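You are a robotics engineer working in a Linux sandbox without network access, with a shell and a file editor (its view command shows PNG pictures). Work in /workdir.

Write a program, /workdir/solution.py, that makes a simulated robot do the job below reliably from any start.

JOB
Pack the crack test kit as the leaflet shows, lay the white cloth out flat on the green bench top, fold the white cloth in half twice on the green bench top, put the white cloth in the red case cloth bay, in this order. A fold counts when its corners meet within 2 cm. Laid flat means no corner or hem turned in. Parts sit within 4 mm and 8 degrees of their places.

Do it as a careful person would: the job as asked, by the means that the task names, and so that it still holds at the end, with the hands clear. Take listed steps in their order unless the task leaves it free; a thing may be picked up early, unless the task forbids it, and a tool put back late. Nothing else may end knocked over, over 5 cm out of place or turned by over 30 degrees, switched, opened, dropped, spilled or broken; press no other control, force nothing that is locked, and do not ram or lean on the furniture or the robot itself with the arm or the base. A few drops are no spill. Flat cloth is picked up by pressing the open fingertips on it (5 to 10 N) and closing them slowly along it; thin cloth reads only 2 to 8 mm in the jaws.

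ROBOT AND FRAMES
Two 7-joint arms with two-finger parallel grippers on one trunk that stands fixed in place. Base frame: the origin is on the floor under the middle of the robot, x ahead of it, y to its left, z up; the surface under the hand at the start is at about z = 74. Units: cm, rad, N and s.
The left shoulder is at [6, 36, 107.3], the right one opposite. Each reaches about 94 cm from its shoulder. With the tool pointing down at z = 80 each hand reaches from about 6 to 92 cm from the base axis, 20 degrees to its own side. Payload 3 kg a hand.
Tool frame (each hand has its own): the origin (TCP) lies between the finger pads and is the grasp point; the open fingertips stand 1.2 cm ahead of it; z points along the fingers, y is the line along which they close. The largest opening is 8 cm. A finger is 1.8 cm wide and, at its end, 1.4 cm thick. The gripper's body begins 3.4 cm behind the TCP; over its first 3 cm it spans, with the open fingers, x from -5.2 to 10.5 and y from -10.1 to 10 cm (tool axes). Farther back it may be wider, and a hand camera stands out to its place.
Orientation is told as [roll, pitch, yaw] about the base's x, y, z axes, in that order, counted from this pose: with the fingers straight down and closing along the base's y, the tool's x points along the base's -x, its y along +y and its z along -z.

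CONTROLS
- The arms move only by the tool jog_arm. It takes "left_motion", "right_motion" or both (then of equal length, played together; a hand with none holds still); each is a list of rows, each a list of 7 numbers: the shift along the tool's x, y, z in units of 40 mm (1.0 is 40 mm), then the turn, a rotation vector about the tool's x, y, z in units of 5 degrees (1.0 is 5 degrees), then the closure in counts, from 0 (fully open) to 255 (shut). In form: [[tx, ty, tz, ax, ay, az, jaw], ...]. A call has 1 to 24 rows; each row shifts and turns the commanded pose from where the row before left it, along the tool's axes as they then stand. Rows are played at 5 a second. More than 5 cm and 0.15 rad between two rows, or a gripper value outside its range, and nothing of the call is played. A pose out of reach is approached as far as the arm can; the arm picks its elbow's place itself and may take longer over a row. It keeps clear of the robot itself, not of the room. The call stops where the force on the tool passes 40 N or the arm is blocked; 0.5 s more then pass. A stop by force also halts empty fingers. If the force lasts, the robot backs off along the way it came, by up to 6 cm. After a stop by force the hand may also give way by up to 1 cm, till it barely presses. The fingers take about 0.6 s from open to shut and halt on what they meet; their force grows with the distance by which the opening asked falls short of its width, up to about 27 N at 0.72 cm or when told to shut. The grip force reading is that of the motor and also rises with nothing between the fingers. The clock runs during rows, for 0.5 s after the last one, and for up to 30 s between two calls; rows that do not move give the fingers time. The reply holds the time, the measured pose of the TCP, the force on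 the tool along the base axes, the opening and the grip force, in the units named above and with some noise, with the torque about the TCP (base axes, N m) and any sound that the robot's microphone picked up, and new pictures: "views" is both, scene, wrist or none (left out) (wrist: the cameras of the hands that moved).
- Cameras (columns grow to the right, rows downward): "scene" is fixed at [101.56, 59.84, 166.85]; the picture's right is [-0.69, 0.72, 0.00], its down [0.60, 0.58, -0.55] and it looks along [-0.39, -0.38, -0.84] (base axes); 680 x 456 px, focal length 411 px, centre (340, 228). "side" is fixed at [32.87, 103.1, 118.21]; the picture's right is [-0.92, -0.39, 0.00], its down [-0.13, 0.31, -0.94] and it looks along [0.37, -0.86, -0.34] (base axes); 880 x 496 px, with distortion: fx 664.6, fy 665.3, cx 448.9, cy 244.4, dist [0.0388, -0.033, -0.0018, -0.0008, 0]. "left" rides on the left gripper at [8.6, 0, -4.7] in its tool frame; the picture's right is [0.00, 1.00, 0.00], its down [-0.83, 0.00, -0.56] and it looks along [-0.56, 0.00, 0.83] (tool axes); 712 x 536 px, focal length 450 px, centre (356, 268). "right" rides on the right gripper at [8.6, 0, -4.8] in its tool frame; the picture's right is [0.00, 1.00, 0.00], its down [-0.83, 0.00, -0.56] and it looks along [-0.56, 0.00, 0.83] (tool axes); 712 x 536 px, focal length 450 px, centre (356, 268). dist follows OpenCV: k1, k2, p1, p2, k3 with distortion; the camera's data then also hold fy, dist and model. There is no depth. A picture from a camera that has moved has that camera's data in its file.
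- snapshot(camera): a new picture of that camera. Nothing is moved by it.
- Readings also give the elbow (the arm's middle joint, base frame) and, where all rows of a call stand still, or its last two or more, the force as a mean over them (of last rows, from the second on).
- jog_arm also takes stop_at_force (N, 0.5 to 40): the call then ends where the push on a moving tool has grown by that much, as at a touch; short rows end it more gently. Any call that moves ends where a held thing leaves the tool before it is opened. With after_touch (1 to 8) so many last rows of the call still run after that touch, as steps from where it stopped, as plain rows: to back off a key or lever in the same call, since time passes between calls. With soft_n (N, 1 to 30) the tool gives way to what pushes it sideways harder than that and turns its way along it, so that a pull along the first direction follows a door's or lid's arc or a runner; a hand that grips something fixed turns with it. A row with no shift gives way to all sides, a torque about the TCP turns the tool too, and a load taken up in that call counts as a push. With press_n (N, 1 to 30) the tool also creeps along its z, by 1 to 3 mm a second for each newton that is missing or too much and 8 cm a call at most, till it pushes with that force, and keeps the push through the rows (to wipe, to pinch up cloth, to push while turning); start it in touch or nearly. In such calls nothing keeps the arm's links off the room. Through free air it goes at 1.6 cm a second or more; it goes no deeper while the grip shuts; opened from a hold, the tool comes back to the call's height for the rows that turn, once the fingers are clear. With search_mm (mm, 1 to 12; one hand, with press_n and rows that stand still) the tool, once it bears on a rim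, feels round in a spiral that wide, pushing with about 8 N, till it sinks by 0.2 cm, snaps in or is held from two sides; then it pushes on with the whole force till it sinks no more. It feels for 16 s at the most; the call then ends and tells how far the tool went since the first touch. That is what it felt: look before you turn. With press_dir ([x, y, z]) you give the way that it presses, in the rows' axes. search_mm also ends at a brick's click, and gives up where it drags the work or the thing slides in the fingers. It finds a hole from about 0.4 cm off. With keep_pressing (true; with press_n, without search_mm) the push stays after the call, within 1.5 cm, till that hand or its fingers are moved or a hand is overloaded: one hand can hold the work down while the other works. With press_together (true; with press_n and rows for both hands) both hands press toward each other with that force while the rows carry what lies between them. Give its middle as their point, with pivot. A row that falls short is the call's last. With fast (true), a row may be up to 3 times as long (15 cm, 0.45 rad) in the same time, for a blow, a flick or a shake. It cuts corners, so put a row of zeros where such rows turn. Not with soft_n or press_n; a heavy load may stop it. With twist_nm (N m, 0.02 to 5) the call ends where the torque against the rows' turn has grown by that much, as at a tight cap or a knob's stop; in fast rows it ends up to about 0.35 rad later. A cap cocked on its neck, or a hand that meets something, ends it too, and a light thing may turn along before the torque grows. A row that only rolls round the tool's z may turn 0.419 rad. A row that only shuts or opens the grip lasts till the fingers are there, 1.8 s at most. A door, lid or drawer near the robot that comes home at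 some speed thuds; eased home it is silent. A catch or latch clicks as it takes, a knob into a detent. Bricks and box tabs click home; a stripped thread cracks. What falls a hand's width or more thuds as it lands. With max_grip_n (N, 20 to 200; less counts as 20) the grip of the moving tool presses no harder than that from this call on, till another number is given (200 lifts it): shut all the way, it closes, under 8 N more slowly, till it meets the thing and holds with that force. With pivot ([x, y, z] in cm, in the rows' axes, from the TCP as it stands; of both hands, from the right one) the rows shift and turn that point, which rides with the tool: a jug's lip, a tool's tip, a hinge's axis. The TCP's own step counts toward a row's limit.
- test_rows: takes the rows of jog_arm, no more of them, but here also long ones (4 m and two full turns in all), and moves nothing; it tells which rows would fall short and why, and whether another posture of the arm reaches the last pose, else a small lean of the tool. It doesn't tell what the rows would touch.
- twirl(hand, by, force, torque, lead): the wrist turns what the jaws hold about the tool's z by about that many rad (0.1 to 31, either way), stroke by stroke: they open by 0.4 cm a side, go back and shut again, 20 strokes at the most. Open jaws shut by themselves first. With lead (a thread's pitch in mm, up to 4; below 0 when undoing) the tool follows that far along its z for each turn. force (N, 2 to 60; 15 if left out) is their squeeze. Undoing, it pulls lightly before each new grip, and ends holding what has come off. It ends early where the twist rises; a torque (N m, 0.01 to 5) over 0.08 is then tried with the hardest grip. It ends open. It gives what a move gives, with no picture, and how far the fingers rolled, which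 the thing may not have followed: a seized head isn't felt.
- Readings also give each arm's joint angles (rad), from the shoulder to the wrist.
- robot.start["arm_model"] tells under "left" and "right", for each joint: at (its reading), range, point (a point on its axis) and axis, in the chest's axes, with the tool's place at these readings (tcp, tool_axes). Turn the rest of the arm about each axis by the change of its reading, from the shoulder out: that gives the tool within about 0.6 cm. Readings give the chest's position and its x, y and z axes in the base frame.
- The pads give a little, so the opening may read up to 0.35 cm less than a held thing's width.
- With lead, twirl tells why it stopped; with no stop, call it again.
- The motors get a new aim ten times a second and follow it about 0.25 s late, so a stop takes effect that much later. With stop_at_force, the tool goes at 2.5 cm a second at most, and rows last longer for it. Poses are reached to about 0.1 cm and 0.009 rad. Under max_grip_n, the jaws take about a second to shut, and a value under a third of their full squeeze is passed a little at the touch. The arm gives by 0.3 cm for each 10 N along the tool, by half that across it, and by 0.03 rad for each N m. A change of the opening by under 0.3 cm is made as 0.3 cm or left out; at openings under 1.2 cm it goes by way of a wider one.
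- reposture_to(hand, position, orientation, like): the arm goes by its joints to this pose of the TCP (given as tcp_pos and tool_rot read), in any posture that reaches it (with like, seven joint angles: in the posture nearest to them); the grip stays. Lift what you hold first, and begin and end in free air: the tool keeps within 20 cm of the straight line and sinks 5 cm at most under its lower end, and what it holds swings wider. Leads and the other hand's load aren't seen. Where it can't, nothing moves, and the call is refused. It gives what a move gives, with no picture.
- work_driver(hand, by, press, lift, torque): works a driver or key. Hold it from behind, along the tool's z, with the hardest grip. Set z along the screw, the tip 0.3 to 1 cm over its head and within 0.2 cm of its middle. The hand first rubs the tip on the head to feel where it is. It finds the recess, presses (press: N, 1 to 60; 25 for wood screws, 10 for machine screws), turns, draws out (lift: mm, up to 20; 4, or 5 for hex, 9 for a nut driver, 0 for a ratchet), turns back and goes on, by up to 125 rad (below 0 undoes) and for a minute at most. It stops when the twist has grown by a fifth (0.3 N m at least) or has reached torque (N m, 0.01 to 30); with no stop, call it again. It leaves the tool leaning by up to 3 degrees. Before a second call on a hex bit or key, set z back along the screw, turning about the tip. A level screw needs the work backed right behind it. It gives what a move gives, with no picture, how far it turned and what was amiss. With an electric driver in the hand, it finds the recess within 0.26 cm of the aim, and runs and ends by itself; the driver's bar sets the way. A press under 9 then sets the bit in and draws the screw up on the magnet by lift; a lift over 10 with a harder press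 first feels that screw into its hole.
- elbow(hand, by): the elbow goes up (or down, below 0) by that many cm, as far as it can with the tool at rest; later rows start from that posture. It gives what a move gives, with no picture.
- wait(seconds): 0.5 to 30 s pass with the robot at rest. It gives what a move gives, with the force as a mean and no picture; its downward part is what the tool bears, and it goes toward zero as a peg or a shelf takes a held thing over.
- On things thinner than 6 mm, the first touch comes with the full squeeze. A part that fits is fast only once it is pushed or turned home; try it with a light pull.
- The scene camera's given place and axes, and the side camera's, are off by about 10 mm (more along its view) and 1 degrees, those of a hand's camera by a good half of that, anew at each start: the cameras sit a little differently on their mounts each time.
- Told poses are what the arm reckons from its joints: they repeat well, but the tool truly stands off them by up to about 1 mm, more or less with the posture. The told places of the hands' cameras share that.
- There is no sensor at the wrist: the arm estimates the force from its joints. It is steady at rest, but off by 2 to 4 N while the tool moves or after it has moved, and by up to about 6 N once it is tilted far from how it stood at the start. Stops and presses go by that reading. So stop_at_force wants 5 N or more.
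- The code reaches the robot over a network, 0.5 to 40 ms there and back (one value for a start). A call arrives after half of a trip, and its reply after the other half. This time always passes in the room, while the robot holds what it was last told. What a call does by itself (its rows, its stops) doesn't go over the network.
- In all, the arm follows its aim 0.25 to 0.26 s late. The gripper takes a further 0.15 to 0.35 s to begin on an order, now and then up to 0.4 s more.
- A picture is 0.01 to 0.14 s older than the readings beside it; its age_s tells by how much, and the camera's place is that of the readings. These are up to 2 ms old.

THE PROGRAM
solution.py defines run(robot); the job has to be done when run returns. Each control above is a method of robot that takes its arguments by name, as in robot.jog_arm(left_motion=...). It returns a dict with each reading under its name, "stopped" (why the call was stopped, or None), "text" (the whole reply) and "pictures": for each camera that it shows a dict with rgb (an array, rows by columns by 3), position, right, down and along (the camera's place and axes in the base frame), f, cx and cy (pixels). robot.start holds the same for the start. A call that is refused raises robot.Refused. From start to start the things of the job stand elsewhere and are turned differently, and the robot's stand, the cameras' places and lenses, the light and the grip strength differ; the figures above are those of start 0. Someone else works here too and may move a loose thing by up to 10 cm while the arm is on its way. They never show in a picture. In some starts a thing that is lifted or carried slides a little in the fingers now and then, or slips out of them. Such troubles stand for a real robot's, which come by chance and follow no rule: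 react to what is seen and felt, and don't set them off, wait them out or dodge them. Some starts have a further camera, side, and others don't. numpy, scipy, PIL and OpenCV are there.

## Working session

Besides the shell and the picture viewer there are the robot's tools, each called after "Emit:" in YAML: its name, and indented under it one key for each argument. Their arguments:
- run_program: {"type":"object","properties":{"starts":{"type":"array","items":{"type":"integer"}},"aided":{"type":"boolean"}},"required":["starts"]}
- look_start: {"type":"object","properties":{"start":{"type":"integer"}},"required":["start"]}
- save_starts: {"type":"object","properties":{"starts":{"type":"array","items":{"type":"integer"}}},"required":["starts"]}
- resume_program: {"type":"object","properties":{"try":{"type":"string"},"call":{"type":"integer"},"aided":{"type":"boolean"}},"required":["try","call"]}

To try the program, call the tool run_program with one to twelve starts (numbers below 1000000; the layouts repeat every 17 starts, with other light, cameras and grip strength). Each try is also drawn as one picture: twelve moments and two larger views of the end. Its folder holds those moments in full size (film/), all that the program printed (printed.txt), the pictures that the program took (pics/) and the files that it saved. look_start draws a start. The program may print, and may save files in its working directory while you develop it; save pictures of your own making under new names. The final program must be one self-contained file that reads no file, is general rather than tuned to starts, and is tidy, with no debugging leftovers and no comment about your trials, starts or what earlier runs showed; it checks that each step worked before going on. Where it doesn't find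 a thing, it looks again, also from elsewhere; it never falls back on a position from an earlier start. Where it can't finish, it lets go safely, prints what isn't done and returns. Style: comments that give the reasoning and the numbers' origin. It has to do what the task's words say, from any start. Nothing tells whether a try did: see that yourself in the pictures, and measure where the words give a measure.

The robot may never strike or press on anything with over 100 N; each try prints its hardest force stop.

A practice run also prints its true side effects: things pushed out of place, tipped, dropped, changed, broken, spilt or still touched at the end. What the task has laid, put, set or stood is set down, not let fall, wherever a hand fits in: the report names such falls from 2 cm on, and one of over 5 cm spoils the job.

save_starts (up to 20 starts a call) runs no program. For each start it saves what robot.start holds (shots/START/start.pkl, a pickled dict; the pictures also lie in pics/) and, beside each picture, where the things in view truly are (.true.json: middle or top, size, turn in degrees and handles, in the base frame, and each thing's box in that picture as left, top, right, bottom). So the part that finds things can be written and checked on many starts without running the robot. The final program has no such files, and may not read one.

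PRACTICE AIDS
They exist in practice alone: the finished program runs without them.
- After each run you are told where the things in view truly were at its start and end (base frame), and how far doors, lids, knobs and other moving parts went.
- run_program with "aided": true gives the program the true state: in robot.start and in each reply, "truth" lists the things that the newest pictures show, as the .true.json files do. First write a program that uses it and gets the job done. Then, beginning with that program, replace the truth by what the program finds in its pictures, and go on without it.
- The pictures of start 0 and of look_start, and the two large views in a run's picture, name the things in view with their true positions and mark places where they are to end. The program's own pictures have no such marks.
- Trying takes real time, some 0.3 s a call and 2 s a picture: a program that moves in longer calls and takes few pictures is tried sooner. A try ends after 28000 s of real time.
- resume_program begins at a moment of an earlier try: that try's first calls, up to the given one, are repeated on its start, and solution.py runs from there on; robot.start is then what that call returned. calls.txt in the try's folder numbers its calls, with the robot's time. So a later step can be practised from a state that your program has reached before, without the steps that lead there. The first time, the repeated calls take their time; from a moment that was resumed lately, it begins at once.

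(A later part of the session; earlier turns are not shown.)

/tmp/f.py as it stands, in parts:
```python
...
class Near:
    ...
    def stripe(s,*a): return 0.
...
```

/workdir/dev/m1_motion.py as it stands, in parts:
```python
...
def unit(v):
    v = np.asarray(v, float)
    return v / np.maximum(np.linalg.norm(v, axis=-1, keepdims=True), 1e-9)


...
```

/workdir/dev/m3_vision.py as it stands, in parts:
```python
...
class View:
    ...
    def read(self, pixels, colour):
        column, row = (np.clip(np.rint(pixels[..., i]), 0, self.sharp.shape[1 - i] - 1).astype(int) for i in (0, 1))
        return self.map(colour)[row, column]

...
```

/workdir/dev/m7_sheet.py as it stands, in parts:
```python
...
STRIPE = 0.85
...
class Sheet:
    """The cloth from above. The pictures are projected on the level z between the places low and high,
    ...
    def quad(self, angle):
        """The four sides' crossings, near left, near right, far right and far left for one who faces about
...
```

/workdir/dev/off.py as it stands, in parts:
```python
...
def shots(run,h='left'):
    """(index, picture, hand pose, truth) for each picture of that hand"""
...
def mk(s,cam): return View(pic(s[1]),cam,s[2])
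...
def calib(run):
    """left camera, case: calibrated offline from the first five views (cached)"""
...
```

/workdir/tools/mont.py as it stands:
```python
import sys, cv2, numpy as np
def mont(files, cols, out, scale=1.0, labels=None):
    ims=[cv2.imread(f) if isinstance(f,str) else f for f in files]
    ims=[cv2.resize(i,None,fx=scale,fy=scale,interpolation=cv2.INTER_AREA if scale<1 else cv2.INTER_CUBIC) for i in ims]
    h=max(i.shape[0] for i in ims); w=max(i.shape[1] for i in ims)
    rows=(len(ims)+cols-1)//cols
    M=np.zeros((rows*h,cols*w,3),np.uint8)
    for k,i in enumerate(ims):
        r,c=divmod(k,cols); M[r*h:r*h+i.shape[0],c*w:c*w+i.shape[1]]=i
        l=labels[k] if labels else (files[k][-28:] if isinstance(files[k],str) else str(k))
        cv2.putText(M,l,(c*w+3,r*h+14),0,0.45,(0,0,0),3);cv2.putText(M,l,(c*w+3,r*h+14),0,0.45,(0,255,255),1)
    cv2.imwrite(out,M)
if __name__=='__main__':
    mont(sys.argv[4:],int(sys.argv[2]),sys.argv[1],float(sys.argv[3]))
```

```bash
cd /workdir; cat tools/ed.py tools/calls.py tools/cc.py tools/shot.py; cat dev/x1.py; cat /tmp/f.py
```

```text
def sub(f,a,b,n=1):
    f=f if '/' in f else __import__('glob').glob('/workdir/dev/%s*.py'%f)[0]
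    s=open(f).read(); assert s.count(a)>=1,(f,a); open(f,'w').write(s.replace(a,b) if n==0 else s.replace(a,b,n))
def between(f,a,b,new):
    f=f if '/' in f else __import__('glob').glob('/workdir/dev/%s*.py'%f)[0]
    s=open(f).read(); i=s.index(a); j=s.index(b,i) if b else len(s); open(f,'w').write(s[:i]+new+s[j:])
import sys,pickle,glob,numpy as np
run,a,b=sys.argv[1],int(sys.argv[2]),int(sys.argv[3]); h=sys.argv[4] if len(sys.argv)>4 else 'left'; name=sys.argv[5] if len(sys.argv)>5 else None
L=pickle.load(open(glob.glob(f'/workdir/runs/{run}')[0]+'/log.pkl','rb'))
for i in range(a,min(b+1,len(L))):
    n,k,e=L[i]; o={x:y for x,y in k.items() if 'motion' not in x and x!='press_dir'}
    rows=max([len(v) for x,v in k.items() if 'motion' in x]+[0])
    s=f"{i} {n[:4]} {rows} {list(o.values()) or ''} t{e.get('t','')}"
    for hh in (['left','right'] if h=='both' else [h]):
      if hh+'_tcp_pos' in e: s+=f" {e[hh+'_tcp_pos']} {np.round(e[hh+'_tool_rot'],2).tolist()} F{e[hh+'_wrist_force']} w{e[hh+'_width']} g{e[hh+'_grip_force']}"
    if e.get('stopped'): s+=' STOP'
    for t in e.get('truth') or []:
        if name and name in t['name']: s+=f" T{t.get('own_corners') or t['centre']} {t.get('tilt',t.get('lies_open'))}"
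    print(s)
"""cc.py run a b: compact two-hand listing with the cloth's corners"""
import sys,pickle,glob,numpy as np
run,a,b=sys.argv[1].replace('_','_start'),int(sys.argv[2]),int(sys.argv[3]); H=sys.argv[4] if len(sys.argv)>4 else 'lr'
L=pickle.load(open(f'/workdir/runs/{run}/log.pkl','rb'))
f=lambda v:'('+' '.join('%.1f'%x for x in v)+')'
for i in range(a,min(b+1,len(L))):
    n,k,e=L[i]
    if n=='snapshot': print(i,'snap',k['camera']); continue
    s='%d %d%s t%.0f'%(i,max([len(v) for x,v in k.items() if 'motion' in x]+[0]),'p' if 'press_n' in k else '',e.get('t',0))
    for h in ('left','right'):
        if h[0] in H and h+'_tcp_pos' in e: s+=' %s%s r%.2f w%.2f F%.0f'%(h[0].upper(),f(e[h+'_tcp_pos']),e[h+'_tool_rot'][0],e[h+'_width'],e[h+'_wrist_force'][2])
    for t in e.get('truth') or []:
        if t['name']=='white cloth': s+=' '+''.join(c+f(p) for c,p in zip('ABCD',t['own_corners']))
    print(s+(' STOP' if e.get('stopped') else '')+(' SHORT' if 'reach' in e.get('text','') else ''))
"""shot.py out cols scale run:call ... -> montage of the pictures of these calls, prints cloth truth"""
import sys; sys.path.insert(0,'/workdir/dev')
from logs import *
out,cols,scale=sys.argv[1],int(sys.argv[2]),float(sys.argv[3]); ims=[]; cache={}
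for a in sys.argv[4:]:
    r,cs=a.split(':')
    if r not in cache: cache[r]=load(os.path.basename(glob.glob('/workdir/runs/'+r.replace('_','_start'))[0]))
    L=cache[r]
    for c in cs.split(','):
        i=int(c)
        while i>0 and not L[i][2]['pictures']: i-=1
        for p in L[i][2]['pictures'].values():
            im=cv2.resize(cv2.imread(p['file']),(int(712*scale),int(536*scale)),interpolation=cv2.INTER_AREA); cv2.putText(im,'%s:%d'%(r,i),(3,14),0,.5,(0,255,255),1); ims.append(im)
        if os.environ.get('T'):
            for t in L[i][2].get('truth') or []:
                if t['name'].endswith(os.environ['T']): print(r,i,t.get('own_corners') or t['centre'],t.get('lies_open',t.get('tilt')),t.get('top_z',''))
ims+=[ims[0]*0]*(-len(ims)%cols)
cv2.imwrite(out,np.vstack([np.hstack(ims[i:i+cols]) for i in range(0,len(ims),cols)]))
@logged
def run(robot):
    w = bare(robot, 55.5, 30); A = w.arms
    c = truth(A, 'right'); x0, y0 = c[0, :2]
    touch(w, {'right': Pose(at((x0 + 2.5, y0 + 1.5), TOUCH_Z + .3), math.pi / 2, gap=0.0)}, 5); say(A, 'pat', 'right')
    withdraw(w, ['right']); c = say(A, 'patted', 'right')
    mid = np.array([x0 + 9, y0 + 8.5]); before = w.case.xy((-7.5, -38))
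    drag(w, 'left', Pose(at(mid, TOUCH_Z + .3), -math.pi / 2), before - mid, math.pi / 2)
    sh = see_cloth(w, 'left', before, 36); c = say(A, 'turned', 'left'); q, angle = sh.quad(math.pi / 2); print(q, angle)
    crease = (q[2] + q[3]) / 2 - 0.5 * left_of(heading(angle)); gap, inside = 4.2, 3.4
    P = {'left': Pose(at(crease + (gap / 2 - inside) * heading(angle), TOUCH_Z + .3), angle - math.pi / 2, gap=gap)}
    touch(w, P, 10); say(A, 'touch', 'left'); shut(w, ['left'], 10); say(A, 'shut', 'left')
    for x, y, z in [(-7.5, -28, 78), (-7.5, -20, 85), (-7.5, -9, 85), (-7.2, -2, 81.5), (-6, 5, 79), (-3.8, 11.6, 77.3)]:
        A.move('left', Pose(at(w.case.xy((x, y)), z), 0.0, gap=0.0), step=1.2); robot.snapshot(camera='side'); say(A, 'at %s' % y, 'left')
    A.set_gap('left', 2.6); withdraw(w, ['left']); see_in_bay(w); say(A, 'done')
# dry run of the cloth steps with a fake robot that only integrates rows
__name__='x'
exec(open('/workdir/dev/o5.py').read())
import pickle
VAR={'two stage':True,'gap1':5.0,'end':(2.9,3.6,4.4),'off':2.5,'wall':[(4.2,3.4)]}
def note(*a): print('  note',*a)
def note_cloth(t): pass
class Fake:
    def __init__(s):
        s.P={'left':(np.array([36.,52,110]),TOOL_DOWN.copy(),8.),'right':(np.array([36.,-52,110]),TOOL_DOWN.copy(),8.)}; s.n=0; s.start=s.rep(); s.worst=[]
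    def rep(s):
        r={'stopped':None,'text':''}
        for h,(p,R,g) in s.P.items():
            r.update({h+'_tcp_pos':p,h+'_tool_rot':Rotation.from_matrix(R@TOOL_DOWN).as_euler('xyz'),h+'_width':max(g,.3),h+'_grip_force':20 if g<.1 else 0,h+'_wrist_force':[0,0,0],h+'_joint angles':[0]*7})
        return r
    def test_rows(s,**k): return {'text':''}
    def jog_arm(s,**k):
        for h in HANDS:
            rows=k.get(h+'_motion',[]); assert len(rows)<=24
            for r in rows:
                p,R,g=s.P[h]; assert np.linalg.norm(r[:3])*4<=5 and np.linalg.norm(r[3:6])*5/57.3<=.15,r
                s.P[h]=(p+R@np.array(r[:3])*4,R@Rotation.from_rotvec(np.array(r[3:6])*5,degrees=True).as_matrix(),8-r[6]*8/255)
            s.n+=len(rows)/ (2 if len([x for x in k if 'motion' in x])==2 else 1)
        return s.rep()
def rect(c,a,d,wd):
    s=Sheet.__new__(Sheet); s.low=np.array([20.,-80]); g=lattice(np.arange(700),np.arange(1300)).reshape(700,1300,2)*CELL+s.low
    l=np.abs((g-c)@turn_z(a)[:2,:2]); s.mask=(l[...,0]<d/2)&(l[...,1]<wd/2); s.area=s.mask.sum()*.01; s.found=s.whole=True; s.light=s.mask*1.; s.blue=s.mask*0.
    contour = max(cv2.findContours(s.mask.astype(np.uint8), cv2.RETR_EXTERNAL, cv2.CHAIN_APPROX_NONE)[0], key=len); s.outline=s.low+CELL*contour[:,0,::-1]; s.middle=np.array(c,float); s.depth=CELL*ndimage.distance_transform_edt(s.mask); return s
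class Near:
    def edge(s,*a): return 0.
    def stripe(s,*a): return 0.
close_up=lambda *a:Near()
_play=Arms.play
import traceback
def play(self,paths,*a,**k):
    who=[f.name for f in traceback.extract_stack() if f.name not in ('<module>','play','move','carry','travel','go','park','set_gap')]
    steps=self._steps(paths,2.0,.13)
    for h in paths:
        P=Postures(h,[q[h] for q in steps]); sp=P.spare.min(); cl=P.clearance(W.obstacles()).min()
        if sp<0 or cl<.3: print('   !!',h,who[-2:],'spare %.1f clear %.1f'%(sp,cl))
    return _play(self,paths,*a,**k)
Arms.play=play
for n in eval(sys.argv[1]):
    w,T=fake(n); W=w; w.robot=Fake(); w.arms=Arms(w.robot); e,cy=w.near_edge,w.case.middle[1]
    for k in KINDS: w.parts[k.name]=w.home(k)
    class V:
        def project(s,p): return p
        def read(s,p,c): return np.zeros(3)
    w.look=lambda h:V()
    y=laying_line(w,(math.pi/4,0)); fp,fa=folding_place(w); R=turn_z(fa)[:2,:2]
    print(n,'case',w.case.middle,'line',y-cy,'place',fp-(e,cy),'margin %.1f'%folding_margin(w,fp,fa),fa)
    Q=[rect((e+22,y),.1,33,37),rect((e+22,y),0,37,37),rect((e+20,cy-45),0,18.5,37),rect(fp+R@(18.5,9.25),fa,37,18.5),rect(fp+R@(11,9.25),fa,18.5,18.5),rect(w.case.xy((-8.5,-38)),1.55,18.5,18.5)]
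    def see_cloth(w,hand='right',near=None,distance=50):
        w.look_at(hand,Q[0].middle,distance,0.); return Q.pop(0) if len(Q)>1 else Q[0]
    def see_in_bay(w): return rect(w.case.xy(Case.BAY),1.55,18.5,18.5)
    def slide_whole(*a): print('slide',a[2:]); Q.insert(0,rect(a[1].middle+a[2],.1+a[3],33,37))
    s=lay_flat(w); s=fold_to_strip(w,s); s=fold_to_square(w,s); put_in_bay(w,s); print('  rows',w.robot.n); drop_over_bench(w)
```

```bash
cd /workdir; for d in runs/054_start*; do echo $d; grep -E "VAR|pinch_far_end|CLOTH (strip|square|bay)" $d/notes.txt | cut -c1-170; done 2>/dev/null | head -70; cat dev/off.py dev/logs.py
```

```text
runs/054_start51
[0 0s] VAR {'two stage': False, 'gap1': 5.0, 'end': (2.4, 3.0, 3.6), 'off': 2.5, 'wall': [(4.2, 3.4), (4.2, 3.4)]}
[211 418s] CLOTH strip 1.5/1.4 [[50.2, 9.9, 74.1], [49.5, -27.7, 74.3], [50.2, -28.9, 74.1], [50.2, 8.4, 74.2]] 0.52 75.40
[232 472s] pinch_far_end  -> False
[247 504s] pinch_far_end  -> False
[271 552s] pinch_far_end  -> False
[286 582s] pinch_far_end  -> False
runs/054_start52
[0 0s] VAR {'two stage': False, 'gap1': 6.0, 'end': (2.4, 3.0, 3.6), 'off': 2.5, 'wall': [(2.6, 2.0), (3.2, 2.6), (4.2, 3.4)]}
runs/054_start53
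[0 0s] VAR {'two stage': True, 'gap1': 5.0, 'end': (2.9, 3.6, 4.4), 'off': 2.5, 'wall': [(4.2, 3.4), (4.2, 3.4)]}
[188 356s] CLOTH strip 1.4/1.1 [[45.6, 4.1, 74.1], [44.9, -33.2, 74.3], [45.1, -34.3, 74.1], [44.5, 3.2, 74.1]] 0.53 75.60
[207 406s] pinch_far_end  -> True
[217 428s] CLOTH square 14.8 [[44.8, -26.1, 74.1], [46.6, -25.8, 76.1], [56.5, -17.0, 74.5], [45.8, -26.9, 74.1]] 0.27 77.40
[247 492s] CLOTH bay 4.6 [[59.2, 23.6, 74.7], [59.5, 26.5, 75.8], [60.4, 27.8, 75.0], [59.5, 23.3, 74.5]] 0.27 78.20
runs/054_start54
[0 0s] VAR {'two stage': False, 'gap1': 5.0, 'end': (2.9, 3.6, 4.4), 'off': 0.5, 'wall': [(2.6, 2.0), (3.2, 2.6), (4.2, 3.4)]}
[224 431s] CLOTH strip 0.9/0.9 [[40.5, -5.7, 74.1], [39.5, -43.1, 74.3], [39.8, -44.0, 74.1], [40.0, -6.5, 74.3]] 0.53 75.60
[244 484s] pinch_far_end  -> True
[255 508s] CLOTH square 21.2 [[41.5, -46.2, 74.2], [41.6, -44.6, 76.8], [52.4, -28.0, 75.3], [42.3, -46.3, 74.2]] 0.27 78.00
[305 610s] CLOTH bay 22.0 [[54.8, 14.7, 74.6], [53.8, 15.3, 76.8], [42.7, 33.1, 76.3], [54.9, 14.8, 74.5]] 0.25 78.90
runs/054_start55
[0 0s] VAR {'two stage': True, 'gap1': 5.0, 'end': (2.9, 3.6, 4.4), 'off': 2.5, 'wall': [(2.6, 2.0), (3.2, 2.6), (4.2, 3.4)]}
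runs/054_start56
[0 0s] VAR {'two stage': False, 'gap1': 5.0, 'end': (2.9, 3.6, 4.4), 'off': 2.5, 'wall': [(2.6, 2.0), (3.2, 2.6), (4.2, 3.4)]}
[182 346s] CLOTH strip 1.3/1.0 [[45.8, 9.5, 74.1], [44.6, -27.8, 74.3], [45.1, -28.7, 74.2], [44.7, 8.9, 74.1]] 0.53 75.60
[200 393s] pinch_far_end  -> True
[213 433s] CLOTH square 24.3 [[41.4, -18.6, 74.2], [40.7, -17.4, 75.6], [60.8, -4.3, 75.4], [41.0, -18.4, 74.1]] 0.26 77.70
runs/054_start59
[0 0s] VAR {'two stage': False, 'gap1': 5.0, 'end': (2.9, 3.6, 4.4), 'off': 0.5, 'wall': [(4.2, 3.4), (4.2, 3.4)]}
runs/054_start61
[0 0s] VAR {'two stage': True, 'gap1': 6.0, 'end': (2.9, 3.6, 4.4), 'off': 0.5, 'wall': [(2.6, 2.0), (3.2, 2.6), (4.2, 3.4)]}
[190 354s] CLOTH strip 3.4/2.4 [[42.4, -0.1, 74.1], [39.9, -37.6, 74.3], [40.9, -39.8, 74.1], [39.8, -2.3, 74.2]] 0.52 75.60
[211 402s] pinch_far_end  -> True
[221 427s] CLOTH square 19.3 [[43.4, -27.8, 74.1], [45.6, -28.0, 75.3], [56.4, -13.6, 76.0], [45.7, -29.6, 74.1]] 0.26 77.40
[250 492s] CLOTH bay 4.2 [[52.7, 18.8, 74.6], [53.5, 20.8, 75.9], [50.3, 20.2, 75.0], [54.4, 19.5, 74.5]] 0.26 78.00
runs/054_start62
[0 0s] VAR {'two stage': False, 'gap1': 5.0, 'end': (2.9, 3.6, 4.4), 'off': 0.5, 'wall': [(4.2, 3.4), (4.2, 3.4)]}
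runs/054_start65
[0 0s] VAR {'two stage': False, 'gap1': 6.0, 'end': (2.9, 3.6, 4.4), 'off': 0.5, 'wall': [(2.6, 2.0), (3.2, 2.6), (4.2, 3.4)]}
runs/054_start66
[0 0s] VAR {'two stage': True, 'gap1': 6.0, 'end': (2.9, 3.6, 4.4), 'off': 2.5, 'wall': [(2.6, 2.0), (3.2, 2.6), (4.2, 3.4)]}
runs/054_start67
[0 0s] VAR {'two stage': True, 'gap1': 5.0, 'end': (2.9, 3.6, 4.4), 'off': 2.5, 'wall': [(2.6, 2.0), (3.2, 2.6), (4.2, 3.4)]}
[183 339s] CLOTH strip 1.1/0.9 [[50.2, 4.3, 74.2], [49.4, -33.3, 74.3], [49.7, -34.1, 74.1], [49.5, 3.5, 74.3]] 0.53 75.60
import sys,glob,time; sys.path.insert(0,'/workdir/dev'); sys.path.insert(0,'/workdir/tools')
from logs import load,pic
from mont import mont
for f in sorted(glob.glob('/workdir/dev/m[0-9]*_*.py')): exec(compile(open(f).read(),f,'exec'))
np.set_printoptions(precision=2,suppress=True,linewidth=170)
def shots(run,h='left'):
    """(index, picture, hand pose, truth) for each picture of that hand"""
    L=load(run); out=[]; last=None
    for i,(n,k,e) in enumerate(L):
        if h+'_tcp_pos' in e: last=e
        if h in e['pictures'] and e['pictures'][h].get('file'):
            r,p,y=last[h+'_tool_rot']
            out.append((i,e['pictures'][h],Pose(np.array(last[h+'_tcp_pos']),y,-p,r,last[h+'_width']),{t['name']:t for t in e.get('truth',[])}))
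    return out
def mk(s,cam): return View(pic(s[1]),cam,s[2])
PAL=dict(bench=(0,130,0),red=(0,0,255),blue=(255,0,0),yellow=(0,255,255),wood=(0,110,200),white=(255,255,255),dark=(110,110,110))
def classes(v):
    im=np.zeros(v.sharp.shape,np.float32)
    for c,col in PAL.items():
        m=v.map(c)[...,None]; im=im*(1-m)+m*np.float32(col)
    return im.astype(np.uint8)
def bgr(v): return v.picture['rgb'][...,::-1].copy()

def draw(im,v,P,shown=None,col=(0,255,255),mount=None):
    uv=v.project(P,mount)
    for i,q in enumerate(uv):
        if (shown is None or shown[i]) and abs(q).max()<3000: cv2.circle(im,(int(q[0]*16),int(q[1]*16)),16,col,-1,cv2.LINE_AA,4)
    return im
NAMES={'blue can':'blue cleaner can','red can':'red dye can','white can':'white developer can','torch':'inspection torch','magnifier':'stand magnifier','brush':'brass block brush'}
def mounts(run):
    import re
    for l in open(f'/workdir/runs/{run}/notes.txt'):
        if 'mounts' in l: return [np.array(m.split(),float) for m in re.findall(r'\[([^\]]*)\]',l)[1:]]
def calib(run):
    """left camera, case: calibrated offline from the first five views (cached)"""
    import pickle,os
    f=f'/tmp/cal_{run}.pkl'; S=shots(run); cam=Camera(); V=[mk(x,cam) for x in S[1:6]]
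    if not os.path.exists(f):
        case,_=calibrate(V,search_case(V[:1])[0],(1,1,.05),()); m=cam.mount
        R=shots(run,'right'); rc=Camera()
        if len(R)>2: calibrate([mk(x,rc) for x in R[1:3]],case,(0,0,0),())
        pickle.dump((m,case.middle,case.yaw,rc.mount,rc.bench),open(f,'wb'))
    m,c,y,rm,rb=pickle.load(open(f,'rb')); cam.mount=m; rc=Camera(); rc.mount=rm; rc.bench=rb
    return cam,Case(c,y),rc
def tpart(k,t): return Part(k,np.array(t['centre'])-UP*t['size'][2]/2,turn_z(math.radians(t['yaw']+90)))
def overlay(v,p,im=None,col=(0,255,255)):
    E=p.own_edges(v.eye).placed(*p.frame); return draw(bgr(v) if im is None else im,v,E.points,E.shown,col)
import pickle,glob,cv2,numpy as np,os
def load(run):
    L=pickle.load(open(f'/workdir/runs/{run}/log.pkl','rb'))
    F=sorted(glob.glob(f'/workdir/runs/{run}/pics/*.png'),key=lambda f:int(os.path.basename(f).split('_')[0]))
    F0=[f for f in F if os.path.basename(f).startswith('000_')]; F=[f for f in F if f not in F0]
    for i,(n,k,e) in enumerate(L):
        for c,p in e['pictures'].items():
            if i==0: p['file']=([f for f in F0 if f.endswith(f'_{c}.png')]+[None])[0]
            else:
                j=next(j for j,f in enumerate(F) if f.endswith(f'_{c}.png')); p['file']=F.pop(j)
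    return L
def pic(p): return dict(p,rgb=cv2.imread(p['file'])[...,::-1].copy())
```

```bash
cd /workdir; cat > /tmp/st.py <<'E'
import sys; sys.path.insert(0,'/workdir/dev')
exec(open('/workdir/dev/off.py').read())
for run,call in (('054_start53',170),('054_start56',165),('054_start67',165),('054_start61',175)):
    cam,case,rc=calib(run); S=[s for s in shots(run,'right') if s[0]<=call+1]
    s=[s for s in S if s[2].p[2]>100][-1]; v=mk(s,rc); e=case.middle[0]-21.3
    sh=Sheet([v],(e+.4,case.middle[1]-98),(e+60,case.middle[1]),74.2,[case.footprint])
    c=np.array(s[3]['white cloth']['own_corners'])[:,:2]; A,B,C,D=c; q,a=sh.quad(0.)
    out=[]
    for n,(p0,p1),inn in (('AD',(A,D),B-A),('BC',(B,C),A-B),('AB',(A,B),D-A),('DC',(D,C),A-D)):
        u=unit(p1-p0); m=(p0+p1)/2+2.0*unit(inn)
        # midpoint of the outline's own corners
        q0,q1=(q[np.linalg.norm(q-p,axis=1).argmin()] for p in (p0,p1)); mq=(q0+q1)/2+2*unit(inn)
        out.append('%s true %.2f quad %.2f blue %.3f'%(n,sh.stripe(m,u),sh.stripe(mq,u),sh.read(sh.blue,np.linspace(q0,q1,40)[4:-4]+STRIPE/2*unit(inn)).mean()))
    print(run,s[0],s[3]['white cloth']['lies_open'],' | '.join(out)); print('   quad-true',np.round(q-c,1).tolist())
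E
python /tmp/st.py; grep -h "^\[.*\] pinch  ->" runs/054_start*/notes.txt | awk '{print $NF}' | sort | uniq -c; for d in runs/054_start*; do echo -n "$d: "; grep "\] pinch  ->" $d/notes.txt | head -4 | sed 's/.*-> //' | tr '\n' ' '; echo; done
```

```text
054_start53 170 0.99 AD true 0.05 quad -0.25 blue 0.083 | BC true 0.55 quad 0.40 blue -0.119 | AB true 0.05 quad 0.35 blue 0.089 | DC true 0.65 quad 0.45 blue -0.124
   quad-true [[0.3, 0.1], [-0.0, 0.4], [0.3, 0.1], [0.3, -0.4]]
054_start56 165 1.0 AD true 0.05 quad -0.40 blue 0.086 | BC true 0.90 quad 0.50 blue -0.106 | AB true -0.05 quad 0.15 blue 0.090 | DC true 0.50 quad 0.25 blue -0.112
   quad-true [[0.3, 0.1], [0.1, 0.3], [0.6, -0.2], [0.6, -0.4]]
054_start67 165 1.0 AD true -0.10 quad -0.35 blue 0.083 | BC true 0.30 quad 0.55 blue -0.123 | AB true 0.05 quad 0.20 blue 0.083 | DC true -0.00 quad -0.30 blue -0.127
   quad-true [[0.2, 0.1], [-0.4, 0.2], [-0.1, -0.2], [0.4, -0.4]]
054_start61 172 0.98 AD true -0.10 quad -0.30 blue 0.083 | BC true 0.70 quad 0.70 blue -0.112 | AB true -0.05 quad 0.15 blue 0.076 | DC true 0.10 quad 0.10 blue -0.115
   quad-true [[0.2, 0.2], [-0.2, 0.2], [0.1, -0.3], [0.1, 0.3]]
     27 ()
     16 (left)
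      6 (right)
      4 right)
runs/054_start51: () (left) (left) () 
runs/054_start52: 
runs/054_start53: () () () () 
runs/054_start54: () () () (left) 
runs/054_start55: 
runs/054_start56: () () () (left) 
runs/054_start59: () (left) (left) (left) 
runs/054_start61: () () () () 
runs/054_start62: () (left right) (left) (left) 
runs/054_start65: () (right) (left) () 
runs/054_start66: 
runs/054_start67: () () (right) (left) 
```

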